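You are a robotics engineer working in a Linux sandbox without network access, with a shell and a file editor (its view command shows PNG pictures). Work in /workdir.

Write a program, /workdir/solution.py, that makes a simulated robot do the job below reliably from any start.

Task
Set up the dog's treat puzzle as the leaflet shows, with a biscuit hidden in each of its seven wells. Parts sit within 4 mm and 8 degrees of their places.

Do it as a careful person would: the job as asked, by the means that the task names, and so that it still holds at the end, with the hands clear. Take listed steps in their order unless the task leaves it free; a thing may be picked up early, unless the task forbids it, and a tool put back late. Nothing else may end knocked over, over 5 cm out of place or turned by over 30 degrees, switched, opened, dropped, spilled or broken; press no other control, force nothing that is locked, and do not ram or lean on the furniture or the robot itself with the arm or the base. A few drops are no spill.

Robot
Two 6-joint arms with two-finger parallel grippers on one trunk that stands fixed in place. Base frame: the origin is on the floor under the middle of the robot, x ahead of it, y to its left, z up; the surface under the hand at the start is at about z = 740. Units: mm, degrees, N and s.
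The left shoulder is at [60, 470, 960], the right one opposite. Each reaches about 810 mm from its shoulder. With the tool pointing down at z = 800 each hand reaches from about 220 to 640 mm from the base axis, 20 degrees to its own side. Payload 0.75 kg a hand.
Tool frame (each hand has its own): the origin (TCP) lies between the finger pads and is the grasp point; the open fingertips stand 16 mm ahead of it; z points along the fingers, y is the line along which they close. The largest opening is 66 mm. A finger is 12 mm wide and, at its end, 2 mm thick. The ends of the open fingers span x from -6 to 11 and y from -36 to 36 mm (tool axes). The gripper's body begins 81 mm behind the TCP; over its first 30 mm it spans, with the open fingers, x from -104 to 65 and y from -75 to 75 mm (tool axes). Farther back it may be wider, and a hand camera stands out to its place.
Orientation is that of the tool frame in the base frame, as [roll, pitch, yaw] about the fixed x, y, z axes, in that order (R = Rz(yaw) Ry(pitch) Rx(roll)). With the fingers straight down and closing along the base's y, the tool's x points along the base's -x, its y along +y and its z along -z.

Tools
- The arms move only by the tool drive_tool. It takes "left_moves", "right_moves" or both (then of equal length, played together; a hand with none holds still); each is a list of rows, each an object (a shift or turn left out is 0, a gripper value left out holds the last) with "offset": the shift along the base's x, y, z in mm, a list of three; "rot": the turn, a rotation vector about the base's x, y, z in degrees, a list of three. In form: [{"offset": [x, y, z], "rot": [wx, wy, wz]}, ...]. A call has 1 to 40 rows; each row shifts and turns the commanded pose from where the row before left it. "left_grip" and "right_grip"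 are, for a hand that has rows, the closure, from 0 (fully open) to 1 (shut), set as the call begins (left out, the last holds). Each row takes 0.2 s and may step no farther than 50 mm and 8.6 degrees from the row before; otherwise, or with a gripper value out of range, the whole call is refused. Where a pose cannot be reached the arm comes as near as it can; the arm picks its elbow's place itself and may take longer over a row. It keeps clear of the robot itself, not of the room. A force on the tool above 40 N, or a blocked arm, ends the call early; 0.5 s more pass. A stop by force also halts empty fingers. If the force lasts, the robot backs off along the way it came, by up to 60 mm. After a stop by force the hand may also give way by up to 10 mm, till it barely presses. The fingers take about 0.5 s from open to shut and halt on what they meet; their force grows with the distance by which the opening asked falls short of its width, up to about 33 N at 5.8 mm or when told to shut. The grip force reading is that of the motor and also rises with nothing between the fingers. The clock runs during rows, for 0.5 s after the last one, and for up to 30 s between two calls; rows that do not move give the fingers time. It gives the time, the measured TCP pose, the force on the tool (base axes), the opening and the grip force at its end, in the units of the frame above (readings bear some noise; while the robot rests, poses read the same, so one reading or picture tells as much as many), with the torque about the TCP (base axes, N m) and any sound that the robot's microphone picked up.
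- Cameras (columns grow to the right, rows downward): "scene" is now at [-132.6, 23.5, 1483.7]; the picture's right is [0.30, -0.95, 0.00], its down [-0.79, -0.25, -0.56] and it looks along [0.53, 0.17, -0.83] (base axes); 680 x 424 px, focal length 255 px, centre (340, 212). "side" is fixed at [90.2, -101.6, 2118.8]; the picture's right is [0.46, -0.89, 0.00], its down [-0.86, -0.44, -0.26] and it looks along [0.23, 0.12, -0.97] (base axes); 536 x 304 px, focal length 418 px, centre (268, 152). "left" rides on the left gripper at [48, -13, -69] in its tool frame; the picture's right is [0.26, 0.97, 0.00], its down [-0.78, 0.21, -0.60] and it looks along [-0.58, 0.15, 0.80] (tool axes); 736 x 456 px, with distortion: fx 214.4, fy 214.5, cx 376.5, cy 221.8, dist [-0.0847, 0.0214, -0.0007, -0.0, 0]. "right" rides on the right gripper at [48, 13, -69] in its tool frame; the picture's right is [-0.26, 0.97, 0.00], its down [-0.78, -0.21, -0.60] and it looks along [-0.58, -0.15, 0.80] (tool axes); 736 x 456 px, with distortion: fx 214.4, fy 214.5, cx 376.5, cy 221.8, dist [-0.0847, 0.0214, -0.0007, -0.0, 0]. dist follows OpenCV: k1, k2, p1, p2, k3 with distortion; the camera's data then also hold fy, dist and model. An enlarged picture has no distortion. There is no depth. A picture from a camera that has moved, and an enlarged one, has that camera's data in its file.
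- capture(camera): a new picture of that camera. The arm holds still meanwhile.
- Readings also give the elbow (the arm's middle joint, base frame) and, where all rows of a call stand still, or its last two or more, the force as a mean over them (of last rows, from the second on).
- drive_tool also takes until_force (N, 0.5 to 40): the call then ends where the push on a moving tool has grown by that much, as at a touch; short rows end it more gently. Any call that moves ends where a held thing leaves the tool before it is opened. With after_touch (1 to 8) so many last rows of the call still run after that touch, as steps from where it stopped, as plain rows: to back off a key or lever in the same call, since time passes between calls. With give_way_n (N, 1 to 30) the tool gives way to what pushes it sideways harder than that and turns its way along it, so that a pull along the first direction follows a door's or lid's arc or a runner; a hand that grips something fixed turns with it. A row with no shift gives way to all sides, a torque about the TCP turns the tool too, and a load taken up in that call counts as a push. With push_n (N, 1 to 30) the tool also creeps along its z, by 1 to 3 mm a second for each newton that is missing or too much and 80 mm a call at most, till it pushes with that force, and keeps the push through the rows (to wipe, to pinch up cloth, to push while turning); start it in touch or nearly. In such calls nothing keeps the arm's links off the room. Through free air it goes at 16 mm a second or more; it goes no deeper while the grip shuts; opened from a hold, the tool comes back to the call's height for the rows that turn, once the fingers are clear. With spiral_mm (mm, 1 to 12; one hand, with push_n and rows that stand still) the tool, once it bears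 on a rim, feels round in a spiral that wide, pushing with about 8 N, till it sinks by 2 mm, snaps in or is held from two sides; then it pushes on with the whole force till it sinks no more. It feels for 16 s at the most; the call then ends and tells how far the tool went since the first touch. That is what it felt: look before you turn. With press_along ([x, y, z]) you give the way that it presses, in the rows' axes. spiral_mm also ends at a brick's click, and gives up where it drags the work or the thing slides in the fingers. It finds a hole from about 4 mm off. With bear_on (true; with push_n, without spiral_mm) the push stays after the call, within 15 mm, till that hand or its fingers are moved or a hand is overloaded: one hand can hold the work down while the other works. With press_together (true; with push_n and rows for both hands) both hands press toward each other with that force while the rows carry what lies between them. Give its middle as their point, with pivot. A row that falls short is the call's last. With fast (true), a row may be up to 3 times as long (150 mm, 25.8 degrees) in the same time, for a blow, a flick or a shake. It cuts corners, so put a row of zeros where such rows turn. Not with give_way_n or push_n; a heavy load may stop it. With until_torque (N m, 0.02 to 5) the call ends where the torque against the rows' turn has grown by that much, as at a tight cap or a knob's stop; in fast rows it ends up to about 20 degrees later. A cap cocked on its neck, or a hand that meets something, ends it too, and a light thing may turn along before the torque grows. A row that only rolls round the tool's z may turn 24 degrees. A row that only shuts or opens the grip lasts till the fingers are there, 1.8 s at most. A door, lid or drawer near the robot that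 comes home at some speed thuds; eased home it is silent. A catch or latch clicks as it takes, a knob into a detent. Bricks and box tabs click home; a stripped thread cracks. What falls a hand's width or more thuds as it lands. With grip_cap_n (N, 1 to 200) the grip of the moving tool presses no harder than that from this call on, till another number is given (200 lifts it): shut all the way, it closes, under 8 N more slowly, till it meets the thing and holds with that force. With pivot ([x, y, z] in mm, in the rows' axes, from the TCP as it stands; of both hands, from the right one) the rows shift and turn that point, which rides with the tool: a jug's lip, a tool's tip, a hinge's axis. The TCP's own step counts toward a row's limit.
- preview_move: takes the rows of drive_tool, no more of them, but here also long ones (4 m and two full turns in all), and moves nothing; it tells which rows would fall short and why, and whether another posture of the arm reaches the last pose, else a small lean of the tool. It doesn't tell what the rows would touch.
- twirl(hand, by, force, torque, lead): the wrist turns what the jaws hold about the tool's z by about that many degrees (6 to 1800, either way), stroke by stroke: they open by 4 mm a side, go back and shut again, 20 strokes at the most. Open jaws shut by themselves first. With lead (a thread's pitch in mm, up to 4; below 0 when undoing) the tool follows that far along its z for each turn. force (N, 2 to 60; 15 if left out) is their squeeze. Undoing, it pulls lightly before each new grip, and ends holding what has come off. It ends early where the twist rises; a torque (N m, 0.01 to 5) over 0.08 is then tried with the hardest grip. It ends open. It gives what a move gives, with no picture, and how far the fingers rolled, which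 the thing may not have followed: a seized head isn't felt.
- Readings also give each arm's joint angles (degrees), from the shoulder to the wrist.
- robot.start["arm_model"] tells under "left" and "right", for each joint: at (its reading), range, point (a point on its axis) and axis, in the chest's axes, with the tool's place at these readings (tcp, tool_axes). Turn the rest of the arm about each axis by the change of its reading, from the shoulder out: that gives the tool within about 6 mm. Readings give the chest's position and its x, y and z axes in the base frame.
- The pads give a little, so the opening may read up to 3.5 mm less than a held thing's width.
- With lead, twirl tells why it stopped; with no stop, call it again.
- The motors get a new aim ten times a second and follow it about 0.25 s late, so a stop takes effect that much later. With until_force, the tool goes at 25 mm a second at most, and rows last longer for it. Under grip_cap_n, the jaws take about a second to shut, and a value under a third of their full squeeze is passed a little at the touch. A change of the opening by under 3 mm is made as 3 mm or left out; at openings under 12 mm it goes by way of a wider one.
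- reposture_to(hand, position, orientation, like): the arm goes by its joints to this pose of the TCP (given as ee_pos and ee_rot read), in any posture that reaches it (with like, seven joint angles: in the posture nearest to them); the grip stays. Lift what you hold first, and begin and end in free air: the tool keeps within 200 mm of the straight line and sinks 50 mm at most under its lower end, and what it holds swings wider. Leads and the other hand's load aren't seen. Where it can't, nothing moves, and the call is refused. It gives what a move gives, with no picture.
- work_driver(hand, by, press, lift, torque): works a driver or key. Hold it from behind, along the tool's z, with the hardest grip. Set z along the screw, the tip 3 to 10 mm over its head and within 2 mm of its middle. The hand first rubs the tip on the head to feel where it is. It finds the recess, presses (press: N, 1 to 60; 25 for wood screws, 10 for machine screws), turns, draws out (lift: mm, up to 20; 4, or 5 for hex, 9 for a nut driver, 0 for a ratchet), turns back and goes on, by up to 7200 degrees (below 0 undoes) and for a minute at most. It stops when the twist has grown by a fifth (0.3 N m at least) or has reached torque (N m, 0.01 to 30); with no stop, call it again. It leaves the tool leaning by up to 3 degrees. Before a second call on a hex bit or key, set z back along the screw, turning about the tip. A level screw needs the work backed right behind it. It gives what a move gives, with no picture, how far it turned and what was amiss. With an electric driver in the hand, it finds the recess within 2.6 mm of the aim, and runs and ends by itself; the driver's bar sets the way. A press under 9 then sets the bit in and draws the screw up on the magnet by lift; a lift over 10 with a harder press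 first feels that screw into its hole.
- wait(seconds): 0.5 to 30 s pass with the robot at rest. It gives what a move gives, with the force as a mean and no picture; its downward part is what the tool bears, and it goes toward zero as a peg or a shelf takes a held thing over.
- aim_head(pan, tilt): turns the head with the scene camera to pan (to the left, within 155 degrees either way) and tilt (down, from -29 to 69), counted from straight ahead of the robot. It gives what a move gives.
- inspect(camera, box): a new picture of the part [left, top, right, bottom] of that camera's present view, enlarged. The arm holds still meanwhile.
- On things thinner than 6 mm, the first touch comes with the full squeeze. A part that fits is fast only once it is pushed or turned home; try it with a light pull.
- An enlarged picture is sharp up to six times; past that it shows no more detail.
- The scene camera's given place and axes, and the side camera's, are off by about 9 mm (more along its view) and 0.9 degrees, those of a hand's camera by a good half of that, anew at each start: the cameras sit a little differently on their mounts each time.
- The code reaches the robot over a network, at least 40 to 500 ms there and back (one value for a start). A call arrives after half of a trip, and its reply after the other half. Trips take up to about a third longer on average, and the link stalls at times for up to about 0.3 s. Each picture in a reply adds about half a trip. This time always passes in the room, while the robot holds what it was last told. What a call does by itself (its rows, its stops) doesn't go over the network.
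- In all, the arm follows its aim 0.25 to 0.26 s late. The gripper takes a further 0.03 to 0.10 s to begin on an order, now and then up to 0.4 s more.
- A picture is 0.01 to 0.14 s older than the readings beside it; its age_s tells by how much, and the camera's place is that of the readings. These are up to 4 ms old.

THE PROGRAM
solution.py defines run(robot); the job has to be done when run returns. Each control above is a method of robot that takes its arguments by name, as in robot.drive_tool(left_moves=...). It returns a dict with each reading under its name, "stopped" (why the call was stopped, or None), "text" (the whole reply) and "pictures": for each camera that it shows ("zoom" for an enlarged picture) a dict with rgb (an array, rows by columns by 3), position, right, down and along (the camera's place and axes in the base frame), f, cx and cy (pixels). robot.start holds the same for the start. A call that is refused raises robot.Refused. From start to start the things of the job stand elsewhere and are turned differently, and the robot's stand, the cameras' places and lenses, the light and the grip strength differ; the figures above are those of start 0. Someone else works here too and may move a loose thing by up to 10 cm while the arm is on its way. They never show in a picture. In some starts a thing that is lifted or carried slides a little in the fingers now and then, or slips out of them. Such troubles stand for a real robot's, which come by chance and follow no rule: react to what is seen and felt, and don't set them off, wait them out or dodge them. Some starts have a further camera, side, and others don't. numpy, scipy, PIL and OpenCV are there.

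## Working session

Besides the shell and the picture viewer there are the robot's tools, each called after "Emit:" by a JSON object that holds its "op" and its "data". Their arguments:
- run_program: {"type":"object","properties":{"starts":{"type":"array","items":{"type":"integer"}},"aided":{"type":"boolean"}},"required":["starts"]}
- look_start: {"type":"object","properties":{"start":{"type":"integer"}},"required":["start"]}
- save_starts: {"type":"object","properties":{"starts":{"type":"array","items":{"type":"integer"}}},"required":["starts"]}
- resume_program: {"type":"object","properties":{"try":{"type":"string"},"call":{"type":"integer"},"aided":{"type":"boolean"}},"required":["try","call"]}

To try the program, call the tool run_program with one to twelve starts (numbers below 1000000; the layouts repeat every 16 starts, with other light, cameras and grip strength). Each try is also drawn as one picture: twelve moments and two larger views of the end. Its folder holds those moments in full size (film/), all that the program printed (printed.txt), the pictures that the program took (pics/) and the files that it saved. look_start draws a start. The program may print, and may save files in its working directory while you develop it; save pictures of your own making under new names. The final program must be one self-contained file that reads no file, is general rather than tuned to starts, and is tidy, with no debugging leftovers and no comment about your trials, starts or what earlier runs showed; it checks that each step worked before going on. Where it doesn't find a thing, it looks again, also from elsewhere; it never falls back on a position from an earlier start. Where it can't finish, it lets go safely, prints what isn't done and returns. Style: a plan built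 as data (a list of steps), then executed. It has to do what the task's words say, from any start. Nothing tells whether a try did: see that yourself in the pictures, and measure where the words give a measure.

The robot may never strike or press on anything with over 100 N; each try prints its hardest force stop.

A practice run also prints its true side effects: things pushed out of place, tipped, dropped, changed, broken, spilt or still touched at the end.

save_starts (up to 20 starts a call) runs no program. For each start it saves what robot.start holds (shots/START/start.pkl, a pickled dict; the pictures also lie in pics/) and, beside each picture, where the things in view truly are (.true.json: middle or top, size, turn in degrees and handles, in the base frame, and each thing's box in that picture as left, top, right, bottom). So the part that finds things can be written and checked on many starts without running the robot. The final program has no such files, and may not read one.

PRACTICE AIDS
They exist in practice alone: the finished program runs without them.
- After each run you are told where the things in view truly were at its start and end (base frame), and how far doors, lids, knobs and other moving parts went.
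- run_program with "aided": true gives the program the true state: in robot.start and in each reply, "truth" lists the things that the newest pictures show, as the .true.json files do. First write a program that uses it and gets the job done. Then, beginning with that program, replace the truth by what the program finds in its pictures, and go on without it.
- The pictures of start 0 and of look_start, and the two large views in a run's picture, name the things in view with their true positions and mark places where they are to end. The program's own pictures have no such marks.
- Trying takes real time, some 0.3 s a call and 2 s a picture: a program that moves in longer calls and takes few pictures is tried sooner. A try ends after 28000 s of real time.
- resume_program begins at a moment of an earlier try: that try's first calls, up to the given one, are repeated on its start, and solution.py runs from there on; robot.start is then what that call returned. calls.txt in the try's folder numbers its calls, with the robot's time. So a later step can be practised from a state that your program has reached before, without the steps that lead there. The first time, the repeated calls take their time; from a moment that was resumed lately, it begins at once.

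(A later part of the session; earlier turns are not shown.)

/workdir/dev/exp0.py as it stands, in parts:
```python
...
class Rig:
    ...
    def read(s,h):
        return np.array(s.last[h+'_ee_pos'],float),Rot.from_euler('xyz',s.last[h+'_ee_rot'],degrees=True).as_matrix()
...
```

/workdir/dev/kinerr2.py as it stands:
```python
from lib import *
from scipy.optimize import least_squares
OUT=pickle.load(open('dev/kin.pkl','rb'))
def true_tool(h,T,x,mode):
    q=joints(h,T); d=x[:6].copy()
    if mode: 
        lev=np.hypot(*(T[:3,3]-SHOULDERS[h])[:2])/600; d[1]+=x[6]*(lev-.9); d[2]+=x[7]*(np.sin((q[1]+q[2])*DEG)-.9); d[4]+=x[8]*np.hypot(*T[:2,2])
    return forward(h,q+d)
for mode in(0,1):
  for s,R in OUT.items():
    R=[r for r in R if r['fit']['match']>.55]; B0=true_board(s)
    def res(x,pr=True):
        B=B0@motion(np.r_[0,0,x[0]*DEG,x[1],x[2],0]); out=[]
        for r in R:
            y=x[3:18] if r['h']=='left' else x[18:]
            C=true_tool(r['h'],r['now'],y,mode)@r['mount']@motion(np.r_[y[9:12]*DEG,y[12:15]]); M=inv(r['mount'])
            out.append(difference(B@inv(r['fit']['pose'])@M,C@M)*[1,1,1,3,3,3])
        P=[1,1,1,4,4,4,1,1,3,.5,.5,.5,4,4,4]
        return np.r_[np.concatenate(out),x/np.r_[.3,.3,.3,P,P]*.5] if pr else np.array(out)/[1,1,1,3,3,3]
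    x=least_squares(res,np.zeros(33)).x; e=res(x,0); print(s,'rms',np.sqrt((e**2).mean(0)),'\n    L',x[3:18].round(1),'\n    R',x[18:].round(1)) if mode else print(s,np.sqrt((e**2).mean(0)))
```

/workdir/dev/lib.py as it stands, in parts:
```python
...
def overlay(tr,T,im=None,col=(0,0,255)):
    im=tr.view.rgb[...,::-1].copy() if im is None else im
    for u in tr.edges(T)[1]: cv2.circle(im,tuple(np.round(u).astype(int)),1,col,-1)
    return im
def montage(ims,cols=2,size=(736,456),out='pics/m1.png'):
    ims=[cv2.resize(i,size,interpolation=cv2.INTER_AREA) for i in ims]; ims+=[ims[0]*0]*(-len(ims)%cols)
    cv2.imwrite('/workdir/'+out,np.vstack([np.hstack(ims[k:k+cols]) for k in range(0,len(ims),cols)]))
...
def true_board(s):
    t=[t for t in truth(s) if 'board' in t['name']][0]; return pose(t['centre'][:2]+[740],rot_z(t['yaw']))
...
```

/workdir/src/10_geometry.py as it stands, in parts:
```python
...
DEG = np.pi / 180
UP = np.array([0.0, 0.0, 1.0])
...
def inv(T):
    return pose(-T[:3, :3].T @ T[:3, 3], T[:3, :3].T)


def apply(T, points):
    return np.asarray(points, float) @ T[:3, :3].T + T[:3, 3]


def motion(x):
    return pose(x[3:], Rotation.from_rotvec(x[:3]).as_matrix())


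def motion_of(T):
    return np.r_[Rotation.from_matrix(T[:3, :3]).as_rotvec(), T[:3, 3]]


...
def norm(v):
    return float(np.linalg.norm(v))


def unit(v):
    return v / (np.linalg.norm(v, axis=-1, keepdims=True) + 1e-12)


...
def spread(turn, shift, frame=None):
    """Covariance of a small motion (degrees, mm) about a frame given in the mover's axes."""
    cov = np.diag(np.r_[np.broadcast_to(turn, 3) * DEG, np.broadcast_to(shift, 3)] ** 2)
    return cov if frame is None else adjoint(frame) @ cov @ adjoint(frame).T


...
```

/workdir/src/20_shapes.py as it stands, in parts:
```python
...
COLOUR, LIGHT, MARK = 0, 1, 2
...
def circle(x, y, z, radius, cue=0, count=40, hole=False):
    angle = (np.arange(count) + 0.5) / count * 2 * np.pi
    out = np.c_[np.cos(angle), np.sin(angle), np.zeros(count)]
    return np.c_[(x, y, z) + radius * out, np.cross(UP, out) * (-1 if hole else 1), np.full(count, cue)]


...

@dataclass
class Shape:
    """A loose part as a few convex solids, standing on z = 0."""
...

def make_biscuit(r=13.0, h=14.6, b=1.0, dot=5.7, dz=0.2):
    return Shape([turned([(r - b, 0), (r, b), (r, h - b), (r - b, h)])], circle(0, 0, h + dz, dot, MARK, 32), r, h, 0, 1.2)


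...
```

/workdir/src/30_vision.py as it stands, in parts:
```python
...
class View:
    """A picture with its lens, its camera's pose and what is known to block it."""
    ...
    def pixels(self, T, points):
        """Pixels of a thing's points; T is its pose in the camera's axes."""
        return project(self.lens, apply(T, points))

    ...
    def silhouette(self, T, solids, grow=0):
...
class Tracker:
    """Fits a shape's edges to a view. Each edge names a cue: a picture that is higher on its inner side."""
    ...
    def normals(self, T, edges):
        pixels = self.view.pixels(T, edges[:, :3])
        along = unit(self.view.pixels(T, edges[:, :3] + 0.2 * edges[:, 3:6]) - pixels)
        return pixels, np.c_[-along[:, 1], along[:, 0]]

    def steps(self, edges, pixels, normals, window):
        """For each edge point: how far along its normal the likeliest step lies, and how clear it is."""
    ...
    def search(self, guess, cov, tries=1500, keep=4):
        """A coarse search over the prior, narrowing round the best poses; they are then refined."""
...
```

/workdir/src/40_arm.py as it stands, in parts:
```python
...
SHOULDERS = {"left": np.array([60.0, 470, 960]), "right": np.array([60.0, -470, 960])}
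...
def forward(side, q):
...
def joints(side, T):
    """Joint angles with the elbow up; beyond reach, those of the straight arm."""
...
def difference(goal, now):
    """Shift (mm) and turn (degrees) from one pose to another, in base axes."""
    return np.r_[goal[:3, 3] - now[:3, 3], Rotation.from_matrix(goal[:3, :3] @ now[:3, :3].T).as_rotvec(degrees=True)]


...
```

View /workdir/pics/m1.png

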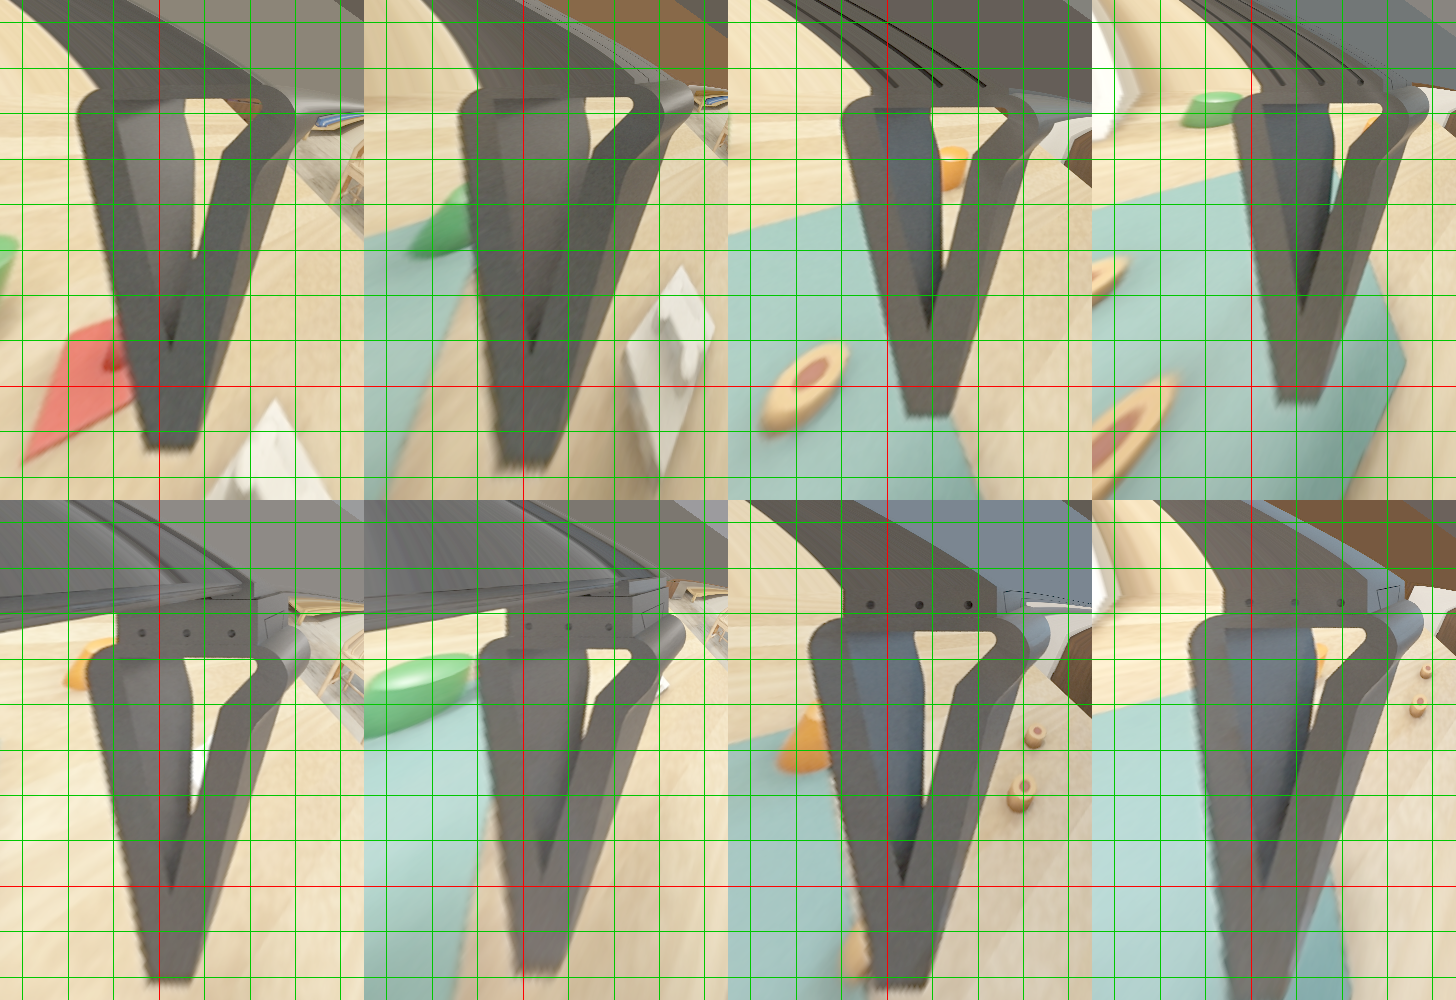

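```bash
cd /workdir; python3 - <<'E'
s=open('src/20_shapes.py').read()
a=s.index('@dataclass\nclass Shape')
s=s[:a]+'''def outline(solids, eye, spacing):
    """Edge points on the outline of some convex solids, as the eye sees them."""
    to_middle = solids[0].mean(0) - eye
    ahead = unit(to_middle)
    right = unit(np.cross(ahead, np.eye(3)[np.abs(ahead).argmin()]))
    axes = np.array([right, np.cross(ahead, right), ahead]).T

    def flat(points):
        local = (points - eye) @ axes
        return local[:, :2] / np.maximum(local[:, 2:], 1) * norm(to_middle)

    rims = [solid[cv2.convexHull(np.float32(flat(solid)), clockwise=True, returnPoints=False)[:, 0]]
            for solid in solids]
    rows = []
    for rim in rims:
        sides = np.roll(rim, -1, 0) - rim
        ends = np.cumsum(np.linalg.norm(sides, axis=1))
        at = np.arange(0.5 * spacing, ends[-1], spacing)
        j = np.searchsorted(ends, at)
        places = rim[j] + sides[j] - unit(sides[j]) * (ends[j] - at)[:, None]
        free = np.ones(len(at), bool)
        for other in (flat(r) for r in rims if r is not rim):
            along, to = unit(np.roll(other, -1, 0) - other), flat(places)[:, None] - other
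            free &= (along[:, 0] * to[..., 1] - along[:, 1] * to[..., 0]).max(1) > 0.4
        rows.append(np.c_[places, unit(sides[j]), np.full(len(at), COLOUR)][free])
    return np.vstack(rows)


def slab(x_low, x_high, y_low, y_high, z):
    return np.array([[x, y, z] for x in (x_low, x_high) for y in (y_low, y_high)], float)


class Fingers:
    """Both fingers at an opening, in the tool's axes."""

    def __init__(self, gap, xa=-3.0, xb=7.5, tt=2.0, y0=0.0, xc=-14.5, xd=21.0, yi=1.0, xe=-14.5, xf=21.0, yo=20.0, xg=7.5):
        tip = np.r_[slab(xa, xb, y0, y0, 16), slab(xa, xg, tt, tt, 16), slab(xc, xd, yi, yi, -42), slab(xe, xf, yo, yo, -42)]
        knuckle = np.r_[slab(-15, 21, 1, 21, -42), slab(-18, 30, 1, 30, -53), slab(-18, 31, 1, 33, -60), slab(-14, 24, 1, 34, -68),
                        slab(-10, 24, 1, 40, -85)]
        self.solids, self.tips = [], []
        for side in (-1, 1):
            placed = [(solid + (0, gap / 2, 0)) * (1, side, 1) for solid in (tip, knuckle)]
            self.solids += placed
            self.tips.append(placed[0])

    def edges(self, eye):
        rows = outline(self.tips, eye, 1.0)
        return rows[rows[:, 2] > -28]

    @staticmethod
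    def cues(view):
        return [-np.log(view.grey + 25)]


@dataclass
class Shape:
    """A loose part as a few convex solids, standing on z = 0."""
    solids: list
    marks: np.ndarray   # edges on its top, seen from above only
    radius: float       # of the circle round its foot
    height: float
    period: float       # it looks the same after a turn by so many degrees; 0 if it is round
    spacing: float = 1.5

    def edges(self, eye):
        marks = self.marks[eye[2] > self.marks[:, 2] + 0.15 * norm(eye)]
        faces_eye = (np.cross(marks[:, 3:6], UP) * unit(eye - marks[:, :3])).sum(1) > 0.15
        return np.vstack([outline(self.solids, eye, self.spacing), marks[faces_eye | (marks[:, 6] == MARK)]])


'''+s[s.index('def make_biscuit'):]
open('src/20_shapes.py','w').write(s)
E
cat > dev/shapefit.py <<'E'
from lib import *
from scipy.spatial import cKDTree
def shapefit(make,g,keys,groups,wins=(3,2,1.5,1,1,1),pri=5.):
    """groups: list of dict(T,guess,cov,views=[(tracker,arg,rel)]) ; pose in view = rel@T"""
    for win in wins:
        n=len(keys); H=np.eye(n)/pri**2; b=np.zeros(n); keep=[]; sc=[]
        for G in groups:
            Js=[];Jp=[];r=[];c=[]
            for tr,arg,rel in G['views']:
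                T=rel@G['T']; tr.shape=make(arg,g); e,px,nn=tr.edges(T)
                if len(e)<10: continue
                o,cl=tr.steps(e,px,nn,win); cols=[]
                for k in keys:
                    sh=make(arg,{**g,k:g[k]+.1}); e2=sh.edges(inv(T)[:3,3]); p2,n2=tr.normals(T,e2)
                    _,j=cKDTree(np.c_[p2,n2*6,e2[:,6]*50]).query(np.c_[px,nn*6,e[:,6]*50]); nm=unit(nn+n2[j])
                    d=((p2[j]-px)*nm).sum(1)/.1; cols.append(np.where(abs(d)<25,d,0))
                Js.append(np.array(cols).T.reshape(len(e),n)); Jp.append(np.array([((tr.view.pixels(T@motion(d),e[:,:3])-px)*nn).sum(1)/d.sum() for d in np.diag([1e-4]*3+[1e-2]*3)]).T); r.append(o); c.append(cl)
            if not r: continue
            Js,Jp,r,c=map(np.concatenate,(Js,Jp,r,c)); w=c/(1+(r/(.7*win))**2)/(1.5*win)**2; P=np.linalg.inv(G['cov']); away=motion_of(inv(G['guess'])@G['T'])
            A=np.linalg.inv((Jp.T*w)@Jp+P); Bm=(Js.T*w)@Jp; bp=(Jp.T*w)@r-P@away
            H+=(Js.T*w)@Js-Bm@A@Bm.T; b+=(Js.T*w)@r-Bm@A@bp; keep.append((G,A,Bm,bp)); sc.append((c*np.exp(-.5*(r/.9)**2)).mean())
        d=np.linalg.solve(H,b)
        for k,x in zip(keys,d): g[k]=float(g[k]+x)
        for G,A,Bm,bp in keep: G['T']=G['T']@motion(A@(bp-Bm.T@d))
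        print(win,round(np.mean(sc),3),{k:round(v,2) for k,v in g.items()})
    print('sd',dict(zip(keys,np.sqrt(np.diag(np.linalg.inv(H))).round(2).tolist())));print(np.round(sc,2))
    return g
E
cat > dev/fing.py <<'E'
from shapefit import *
g=dict(xa=-3.0, xb=7.5, tt=2.0, y0=0.0, xc=-14.5, xd=21.0, yi=1.0, xe=-14.5, xf=21.0, yo=20.0, xg=7.5)
groups=[]
for s in(9,10,11,13,14,15,20,21):
    log,ctl,st=pickle.load(open(f'runs/006_start{s}/log.pkl','rb'))
    for h in SHOULDERS:
        F=[l for l in log if l['tag']=='finger' and l['cam']==h]; V=[View(l['pic']) for l in F]; M=inv(F[0]['now'])@V[0].camera
        trs=[Tracker(v,Fingers(l['gap']),Fingers.cues(v)) for v,l in zip(V,F)]; cov=spread(.6,[3,3,9],M)
        f=trs[0].search(inv(M),cov); groups.append(dict(T=f.pose,guess=inv(M),cov=cov,M=M,views=[(t,l['gap'],np.eye(4)) for t,l in zip(trs,F)])); print(s,h,round(f.match,2),motion_of(inv(M)@inv(f.pose))*[57,57,57,1,1,1])
shapefit(lambda a,g:Fingers(a,**g),g,[k for k in g if k not in('xe',)],groups,(4,3,2,2,1.5,1,1,1))
for G in groups: print(motion_of(inv(G['M'])@inv(G['T']))*[57,57,57,1,1,1])
pickle.dump([(G['M'],inv(G['T'])) for G in groups],open('dev/mounts.pkl','wb'))
ims=[]
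for G in (groups[0],groups[7]):
  for tr,a,_ in G['views']:
    im=overlay(tr,G['T'],(255*(tr.view.rgb[...,::-1]/255.)**0.5).astype(np.uint8).copy()); m=tr.view.silhouette(G['T'],tr.shape.solids); cv2.drawContours(im,cv2.findContours(m.astype(np.uint8),cv2.RETR_LIST,1)[0],-1,(0,255,0),1); ims.append(im)
montage([ims[i] for i in(0,3,1,4,2,5)])
E
python3 dev/fing.py
```

```text
9 left 0.93 [ 0.06 -0.41  0.16  3.09 -2.24  8.38]
9 right 0.9 [ 0.4   1.05  0.12  1.6  -0.03  5.46]
10 left 0.86 [ 0.69 -0.9  -0.86  0.77  1.13  5.31]
10 right 0.93 [ 0.83  0.36  0.57 -3.6   1.66 -6.  ]
11 left 0.86 [-0.17 -0.17 -0.48  3.23 -0.46 17.46]
11 right 0.89 [ 1.26  0.73  0.13 -1.01 -2.39 -0.93]
13 left 0.9 [ 0.63 -0.76  0.01  0.63  3.74 -6.94]
13 right 0.93 [ 0.27  0.5  -0.   -3.16  3.41  2.82]
14 left 0.83 [ 0.54 -0.61 -0.24  2.8   3.03 -9.68]
14 right 0.88 [ 0.76  0.54 -0.42 -1.68 -1.02  5.26]
15 left 0.89 [ 0.31 -0.78  0.33  2.18 -1.72 14.9 ]
15 right 0.9 [ 0.83  0.4   0.15 -1.45  0.04 -8.57]
20 left 0.75 [ 0.28 -0.51 -0.09  1.62  1.62  2.39]
20 right 0.91 [ 0.66  0.34  0.27 -4.27  0.04 -0.3 ]
21 left 0.8 [ 0.08 -0.63 -0.38 -0.53  2.73  6.55]
21 right 0.79 [-0.28  0.67 -0.27  0.16 -1.85 16.73]
4 0.621 {'xa': -1.96, 'xb': 7.58, 'tt': 1.0, 'y0': 0.0, 'xc': -20.64, 'xd': 21.0, 'yi': 4.57, 'xe': -14.5, 'xf': 20.28, 'yo': 24.19, 'xg': 7.91}
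3 0.839 {'xa': -1.92, 'xb': 7.34, 'tt': 0.62, 'y0': -0.01, 'xc': -21.53, 'xd': 21.01, 'yi': 5.09, 'xe': -14.5, 'xf': 20.01, 'yo': 25.0, 'xg': 7.97}
2 0.863 {'xa': -1.89, 'xb': 7.04, 'tt': 0.51, 'y0': 0.01, 'xc': -21.52, 'xd': 21.01, 'yi': 5.15, 'xe': -14.5, 'xf': 20.07, 'yo': 25.02, 'xg': 8.05}
2 0.866 {'xa': -1.79, 'xb': 7.15, 'tt': 0.52, 'y0': 0.01, 'xc': -21.44, 'xd': 21.02, 'yi': 5.17, 'xe': -14.5, 'xf': 20.17, 'yo': 25.0, 'xg': 8.14}
1.5 0.866 {'xa': -1.62, 'xb': 7.26, 'tt': 0.5, 'y0': 0.02, 'xc': -21.27, 'xd': 21.04, 'yi': 5.19, 'xe': -14.5, 'xf': 20.37, 'yo': 24.96, 'xg': 8.33}
1 0.867 {'xa': -1.48, 'xb': 7.3, 'tt': 0.46, 'y0': 0.03, 'xc': -21.21, 'xd': 20.94, 'yi': 5.23, 'xe': -14.5, 'xf': 20.5, 'yo': 24.95, 'xg': 8.49}
1 0.867 {'xa': -1.51, 'xb': 7.31, 'tt': 0.45, 'y0': 0.04, 'xc': -21.25, 'xd': 20.82, 'yi': 5.25, 'xe': -14.5, 'xf': 20.48, 'yo': 24.96, 'xg': 8.47}
1 0.866 {'xa': -1.48, 'xb': 7.34, 'tt': 0.45, 'y0': 0.04, 'xc': -21.25, 'xd': 20.7, 'yi': 5.26, 'xe': -14.5, 'xf': 20.5, 'yo': 24.96, 'xg': 8.49}
sd {'xa': 0.46, 'xb': 0.06, 'tt': 0.11, 'y0': 0.05, 'xc': 0.55, 'xd': 4.96, 'yi': 0.09, 'xf': 0.45, 'yo': 0.18, 'xg': 0.46}
[0.83 0.91 0.88 0.92 0.82 0.88 0.92 0.9  0.89 0.87 0.89 0.84 0.81 0.83 0.83 0.83]
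[-0.41 -0.31  0.09  2.83 -3.17  7.04]
[-0.11  0.18  0.13  3.41 -1.12  4.31]
[ 0.33 -0.4  -0.88 -0.34  0.33  3.85]
[ 0.27 -0.27  0.61 -2.29  0.64 -8.09]
[-0.25 -0.22 -0.49  3.23 -0.87 16.52]
[ 0.71  0.23  0.17  0.07 -3.55 -2.51]
[ 0.38 -0.42  0.04 -0.12  3.29 -9.12]
[ 0.04 -0.02 -0.03 -2.17  2.87  1.15]
[  0.29  -0.92  -0.32   3.3    2.78 -12.29]
[ 0.24 -0.   -0.42 -0.59 -1.91  3.54]
[ 0.1  -0.42  0.36  1.48 -2.39 13.89]
[  0.12  -0.23   0.21  -0.07  -1.26 -10.56]
[ 0.26 -0.93 -0.04  2.29  1.21  1.19]
[ 0.18  0.16  0.32 -3.89 -1.   -1.71]
[ 0.02 -0.1  -0.25 -1.56  2.23  5.24]
[-0.38  0.38 -0.31  0.8  -2.39 15.61]
```

View /workdir/pics/m1.png

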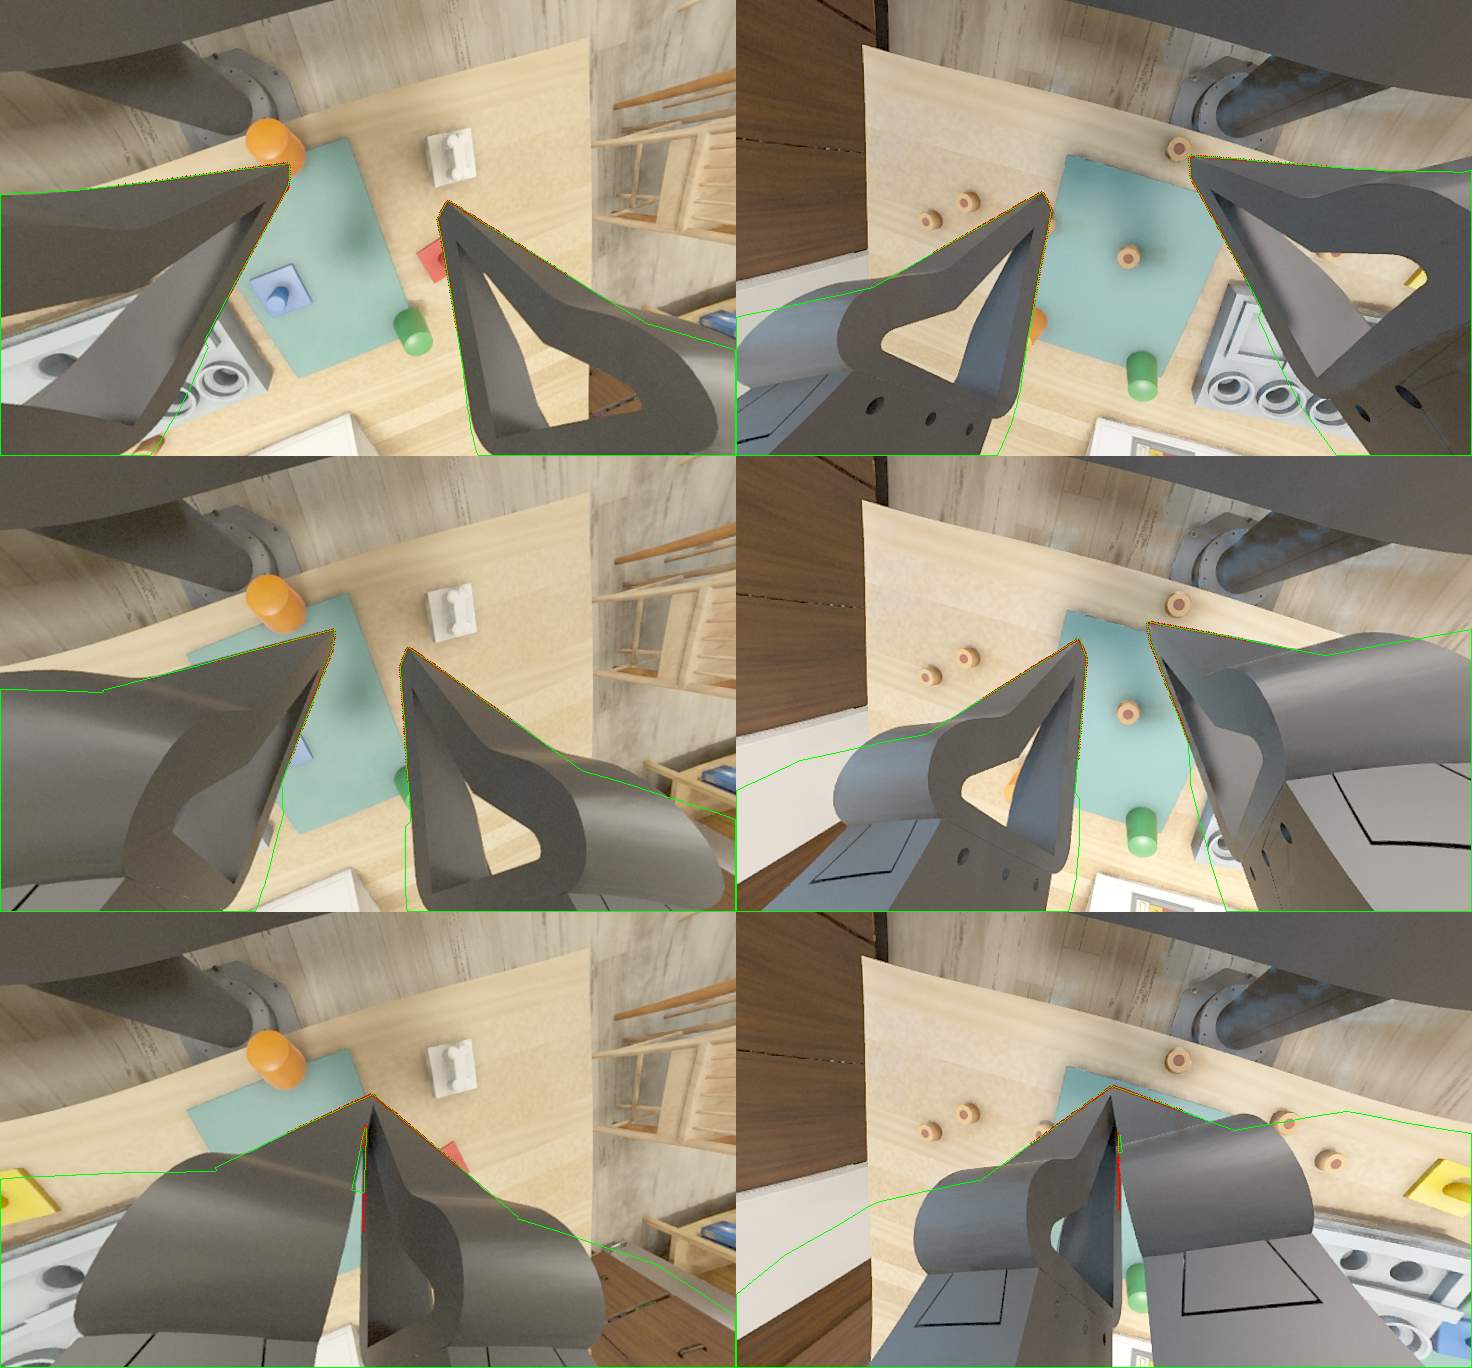

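```bash
cd /workdir; python3 - <<'E'
s=open('src/20_shapes.py').read()
a=s.index('    def __init__(self, gap, xa'); b=s.index('@dataclass\nclass Shape')
s=s[:a]+'''    def __init__(self, gap, xa=-1.5, xb=7.5, tt=1.0, y0=0.0, xc=-21.2, xd=21.0, yi=5.2, xe=-14.5, xf=20.5, yo=25.0, xg=8.4, cx=19.5, cz=-56., r=10.5, y1=27., zz=-28):
        tip = np.r_[slab(xa, xb, y0, y0, 16), slab(xa, xg, tt, tt, 16), slab(xc, xd, yi, yi, -42), slab(xe, xf, yo, yo, -42)]
        ring = circle(cx, cz, 0, r, count=20)[:, [0, 2, 1]]
        knuckle = np.r_[ring + (0, 6, 0), ring + (0, y1, 0), slab(xc, xd, yi, yo, -42)]
        carriage = np.r_[slab(xc, xd, yi, yo, -42), slab(-24, 20, 7, 30, -62), slab(-14, 20, 8, 40, -85)]
        self.solids, self.tips, self.zz = [], [], zz
        for side in (-1, 1):
            placed = [(solid + (0, gap / 2, 0)) * (1, side, 1) for solid in (tip, knuckle, carriage)]
            self.solids += placed
            self.tips.append(placed[0])

    def edges(self, eye):
        rows = outline(self.tips, eye, 1.0)
        return rows[rows[:, 2] > self.zz]

    @staticmethod
    def cues(view):
        return [-view.grey / 150]


'''+s[b:]
open('src/20_shapes.py','w').write(s)
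s=open('dev/fing.py').read()
s=s.replace("g=dict(xa=-3.0, xb=7.5, tt=2.0, y0=0.0, xc=-14.5, xd=21.0, yi=1.0, xe=-14.5, xf=21.0, yo=20.0, xg=7.5)","g=dict(xa=-1.5, xb=7.5, tt=1.0, y0=0.0, xc=-21.2, xd=21.0, yi=5.2, xe=-14.5, xf=20.5, yo=25.0, xg=8.4)").replace("not in('xe',)","not in('xe','xd')").replace("(4,3,2,2,1.5,1,1,1)","(2,1.5,1,1,1,1)").replace("; print(s,h,round(f.match,2),motion_of(inv(M)@inv(f.pose))*[57,57,57,1,1,1])","; groups[-1]['one']=f.pose")
s=s.replace("for G in groups: print(motion_of(inv(G['M'])@inv(G['T']))*[57,57,57,1,1,1])","for G in groups: print(motion_of(inv(G['M'])@inv(G['T']))*[57,57,57,1,1,1], 'tip: one picture vs three',apply(inv(G['one'])@G['T'],[3,0,16])-[3,0,16])")
open('dev/fing.py','w').write(s)
E
python3 dev/fing.py; python3 dev/kinerr2.py | grep -v rms | tail -16 | cut -c1-120
```

```text
2 0.841 {'xa': -2.01, 'xb': 7.15, 'tt': 0.58, 'y0': -0.09, 'xc': -21.92, 'xd': 21.0, 'yi': 5.24, 'xe': -14.5, 'xf': 20.1, 'yo': 25.12, 'xg': 8.15}
1.5 0.863 {'xa': -1.85, 'xb': 7.23, 'tt': 0.45, 'y0': -0.08, 'xc': -21.64, 'xd': 21.0, 'yi': 5.19, 'xe': -14.5, 'xf': 20.29, 'yo': 25.04, 'xg': 8.35}
1 0.867 {'xa': -1.85, 'xb': 6.57, 'tt': 0.32, 'y0': -0.07, 'xc': -21.63, 'xd': 21.0, 'yi': 5.2, 'xe': -14.5, 'xf': 20.29, 'yo': 25.07, 'xg': 8.38}
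1 0.867 {'xa': -1.79, 'xb': 6.59, 'tt': 0.26, 'y0': -0.05, 'xc': -21.52, 'xd': 21.0, 'yi': 5.19, 'xe': -14.5, 'xf': 20.35, 'yo': 25.04, 'xg': 8.46}
1 0.869 {'xa': -2.03, 'xb': 6.4, 'tt': 0.24, 'y0': -0.05, 'xc': -21.73, 'xd': 21.0, 'yi': 5.18, 'xe': -14.5, 'xf': 20.12, 'yo': 25.02, 'xg': 8.23}
1 0.869 {'xa': -2.07, 'xb': 6.29, 'tt': 0.22, 'y0': -0.05, 'xc': -21.74, 'xd': 21.0, 'yi': 5.17, 'xe': -14.5, 'xf': 20.08, 'yo': 25.03, 'xg': 8.2}
sd {'xa': 0.85, 'xb': 1.15, 'tt': 0.09, 'y0': 0.04, 'xc': 0.86, 'yi': 0.09, 'xf': 0.82, 'yo': 0.18, 'xg': 0.85}
[0.85 0.91 0.88 0.91 0.82 0.89 0.92 0.9  0.9  0.88 0.89 0.86 0.81 0.83 0.83 0.83]
[-0.45 -0.28  0.1   2.68 -2.76  7.14] tip: one picture vs three [ 0.6  -0.08 -0.44]
[-0.13  0.19  0.13  3.52 -0.68  4.43] tip: one picture vs three [ 0.57  0.04 -0.44]
[ 0.33 -0.41 -0.89 -0.43  0.75  3.98] tip: one picture vs three [ 0.51 -0.03 -0.29]
[ 0.27 -0.3   0.59 -2.13  1.07 -7.9 ] tip: one picture vs three [ 0.58  0.05 -0.44]
[-0.31 -0.23 -0.47  3.12 -0.5  16.59] tip: one picture vs three [ 0.55 -0.05 -0.29]
[ 0.67  0.19  0.15  0.24 -3.14 -2.44] tip: one picture vs three [ 0.56  0.1  -0.36]
[ 0.36 -0.38  0.03 -0.31  3.77 -9.16] tip: one picture vs three [ 0.52 -0.06 -0.34]
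[ 0.03 -0.02 -0.05 -2.06  3.24  1.41] tip: one picture vs three [ 0.51  0.04 -0.37]
[  0.25  -0.8   -0.32   2.97   3.31 -12.51] tip: one picture vs three [ 0.54 -0.06 -0.29]
[ 0.18 -0.1  -0.42 -0.31 -1.38  3.37] tip: one picture vs three [ 0.57  0.06 -0.31]
[ 0.05 -0.47  0.36  1.44 -2.02 14.  ] tip: one picture vs three [ 0.52 -0.07 -0.43]
[  0.11  -0.27   0.22   0.12  -0.76 -10.6 ] tip: one picture vs three [ 0.66  0.07 -0.49]
[ 0.19 -0.84  0.03  2.07  1.56  1.25] tip: one picture vs three [ 0.51 -0.09 -0.34]
[ 0.11  0.12  0.29 -3.72 -0.7  -1.46] tip: one picture vs three [ 0.62  0.07 -0.5 ]
[ 0.02 -0.16 -0.23 -1.58  2.66  5.34] tip: one picture vs three [ 0.53 -0.04 -0.44]
[-0.4   0.45 -0.33  0.81 -1.97 15.72] tip: one picture vs three [ 0.5   0.05 -0.43]
    L [-1.3  1.2 -1.3  3.7  0.9 -1.5 -0.2 -1.1 -0.8 -0.5  0.2 -0.   3.4 -1.2  5.4] 
    R [-0.2 -0.8  1.4  2.  -2.8 -1.6 -0.3  1.9  0.7 -0.5 -0.  -0.1  3.6 -2.5  3.1]
    L [-1.   0.1  0.3  1.6 -2.5 -1.9 -0.2  0.9  0.3  0.1 -0.4 -0.4 -1.2 -1.3  2.3] 
    R [-0.9  0.5 -0.6  0.9  1.6  2.2 -0.2 -0.4  0.1  0.2 -0.1 -0.  -2.1  1.  -8.3]
    L [ 0.1  0.8 -0.9  0.8  1.7  1.2 -0.5 -0.3 -0.3 -0.3 -0.2 -0.2  2.   1.7 14.3] 
    R [-0.8  0.9 -1.2  0.7  3.  -4.1 -0.4 -0.8 -0.3  0.6  0.1 -0.   0.4 -2.1 -3.8]
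    L [-0.3  0.7 -1.2  1.4  1.9 -0.2 -0.  -0.4  0.1  0.4 -0.1 -0.1 -0.1  4.2 -9.1] 
    R [ 0.2  0.3 -0.2 -0.1 -0.3  0.2 -0.2  0.5  0.4 -0.  -0.3 -0.2 -1.5  2.4  0.7]
    L [  1.3  -0.1  -0.   -2.6   1.2   0.5  -0.2  -0.1   0.    0.1  -0.5  -0.4   2.4   4.1 -12.8] 
    R [ 1.3  0.1  0.2 -2.3 -1.7  1.5 -0.1  0.3  0.1 -0.  -0.4 -0.3  0.2 -1.7  1.7]
    L [-0.6  0.5 -0.7  1.9  0.7  1.6 -0.1 -0.3 -0.2 -0.  -0.1 -0.  -0.6 -0.7 12.5] 
    R [ -0.3   0.    0.    0.5   0.   -2.4  -0.4   0.4   0.4  -0.   -0.2  -0.2   0.5  -1.  -11.5]
    L [-0.4 -0.3  0.2 -0.5 -1.9 -1.3 -0.2  0.  -0.4 -0.1 -0.3 -0.3  2.4 -2.2 -3.5] 
    R [-0.1  0.5 -0.7  0.1  1.1 -0.8 -0.2 -0.5 -0.3 -0.  -0.   0.  -2.9 -0.5 -2. ]
    L [-1.  -0.1  0.3  1.3 -1.7  2.9 -0.1  0.5  0.1 -0.2 -0.1 -0.   0.   1.1  4.4] 
    R [-0.1 -0.3  0.5  1.1 -1.2 -0.7 -0.2  0.6 -0.2 -0.6 -0.1 -0.1  1.4 -2.2 14.5]
```

View /workdir/pics/m1.png

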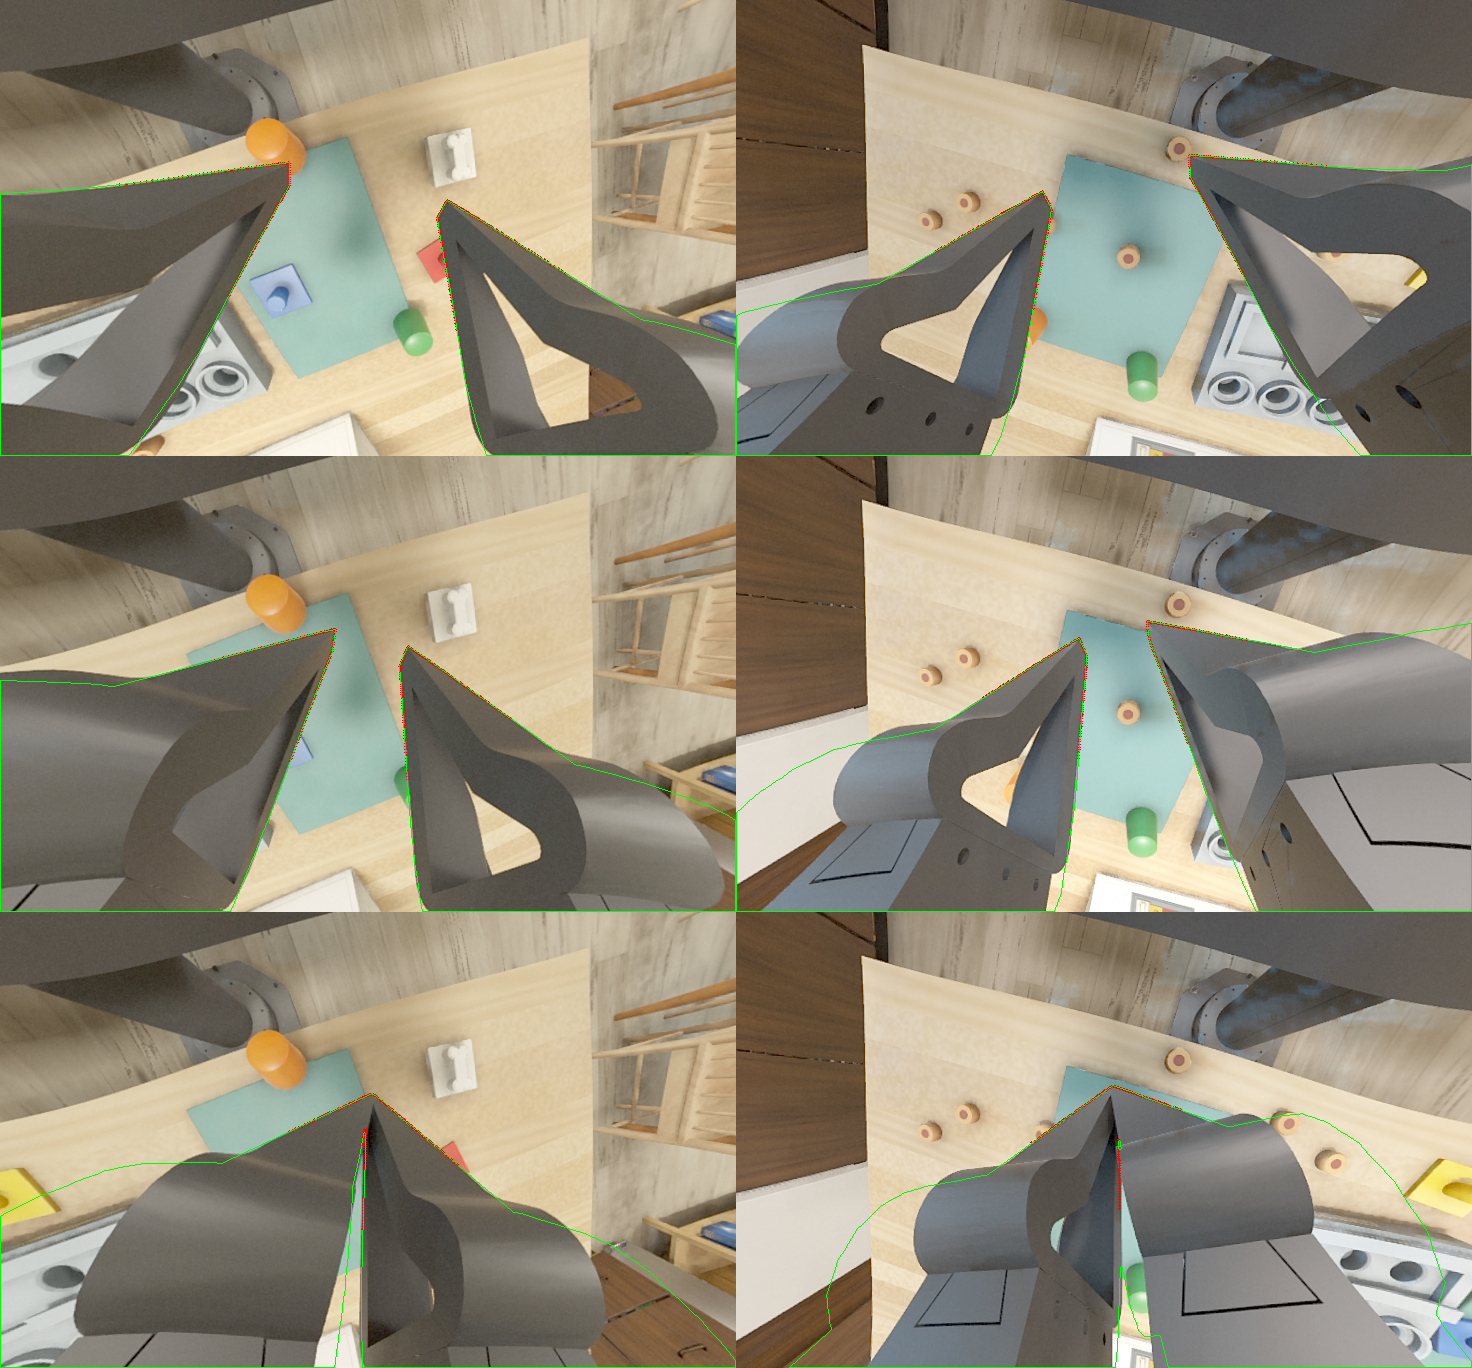

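```bash
cd /workdir; cat > dev/kinerr3.py <<'E'
from lib import *
from scipy.optimize import least_squares
OUT=pickle.load(open('dev/kin.pkl','rb')); MM=pickle.load(open('dev/mounts.pkl','rb'))
S=list(OUT); D=[]
for i,s in enumerate(S):
    for r in OUT[s]:
        if r['fit']['match']>.55:
            k=2*i+(r['h']=='right'); D.append((k,r['h'],joints(r['h'],r['now']),forward(r['h'],joints(r['h'],r['now'])),r['now'],true_board(s)@inv(r['fit']['pose'])@inv(MM[k][1]),r['up']))
def res(x,pr=True):
    out=[]
    for k,h,q,F,now,T,up in D:
        d=x[12+6*k:][:6].copy(); lev=np.hypot(*(now[:3,3]-SHOULDERS[h])[:2])/600
        d[1]+=x[6]*(lev-.9); d[2]+=x[7]*(np.sin((q[1]+q[2])*DEG)-.9); d[4]+=x[8]*np.hypot(*now[:2,2])
        out.append(difference(T,forward(h,q+d)@inv(F)@now@motion(np.r_[x[:3]*DEG,x[3:6]]))*[1,1,1,3,3,3])
    P=np.r_[[1]*3,[4]*3,[2]*6,np.tile([1,1,1,2,2,2],16)]
    return np.r_[np.concatenate(out),x/P*.5] if pr else np.array(out)/[1,1,1,3,3,3]
x=least_squares(res,np.zeros(12+96)).x; e=res(x,0); print(x[:9]); print(x[12:].reshape(-1,6).mean(0),x[12:].reshape(-1,6).std(0)); print(np.sqrt((e**2).mean(0)),abs(e).max(0))
E
python3 dev/kinerr3.py
```

```text
[ 0.03 -0.05 -0.37  0.56  0.09 -0.98 -0.19  0.12 -0.04]
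[-0.27  0.23 -0.12  0.69 -0.09 -0.09] [0.76 0.77 1.32 1.57 1.98 1.86]
[0.62 0.88 0.38 0.17 0.21 0.1 ] [2.01 3.   1.01 0.52 0.54 0.43]
```

```bash
cd /workdir; python3 - <<'E'
s=open('src/20_shapes.py').read()
a=s.index('class Fingers:'); b=s.index('@dataclass\nclass Shape')
s=s[:a]+'''class Fingers:
    """Both fingers at an opening, in the tool's axes."""

    END = np.array([3.6, 0.0, 15.0])    # midway between their ends

    def __init__(self, gap):
        root = np.r_[slab(-21.2, 21.5, 5.2, 5.2, -43), slab(-14.0, 20.6, 25.0, 25.0, -43)]
        tip = np.r_[slab(-1.5, 7.5, 0, 0, 15), slab(-1.5, 8.7, 0.3, 0.3, 15), root]
        ring = circle(20.5, -56.0, 0, 11.5, count=16)[:, [0, 2, 1]]
        knuckle = np.r_[root, ring + (0, 6, 0), ring + (0, 28, 0)]
        carriage = np.r_[root, slab(-24, 20, 7, 30, -63), slab(-14, 20, 8, 40, -86)]
        self.solids = [(solid + (0, gap / 2, 0)) * (1, side, 1) for solid in (tip, knuckle, carriage) for side in (-1, 1)]

    def edges(self, eye):
        rows = outline(self.solids[:2], eye, 1.0)
        return rows[rows[:, 2] > -29]

    @staticmethod
    def cues(view):
        return [-view.grey / 150]


'''+s[b:]
open('src/20_shapes.py','w').write(s)
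E
cat > dev/t1.py <<'E'
from lib import *
P=[]
for s in(9,10,11,13,14,15,20,21):
    log,ctl,st=pickle.load(open(f'runs/006_start{s}/log.pkl','rb'))
    P+=[dict(l,s=s) for l in log if l['tag'] in('part','partw')]
pickle.dump(P,open('dev/parts.pkl','wb'))
Z=[l for l in P if l['tag']=='part']
print(Z[0]['thing'])
ims=[]
for n in('bone','cover','cup','biscuit'):
    c=[l for l in Z if n in l['thing']['name']]; print(n,len(c))
    ims+=[l['pic']['rgb'][...,::-1][:,110:-110] for l in c[::max(len(c)//4,1)][:4]]
montage(ims,4,(387,342))
E
python3 dev/t1.py
```

```text
{'name': 'blue sliding cover', 'centre': [421.0, 189.0, 760.0], 'size': [53.0, 56.0, 27.0], 'yaw': -88.0, 'tilt': 0, 'foot_top_z': [747.0, 774.0], 'handles': [[421.0, 189.0, 765.0]]}
bone 8
cover 24
cup 31
biscuit 24
```

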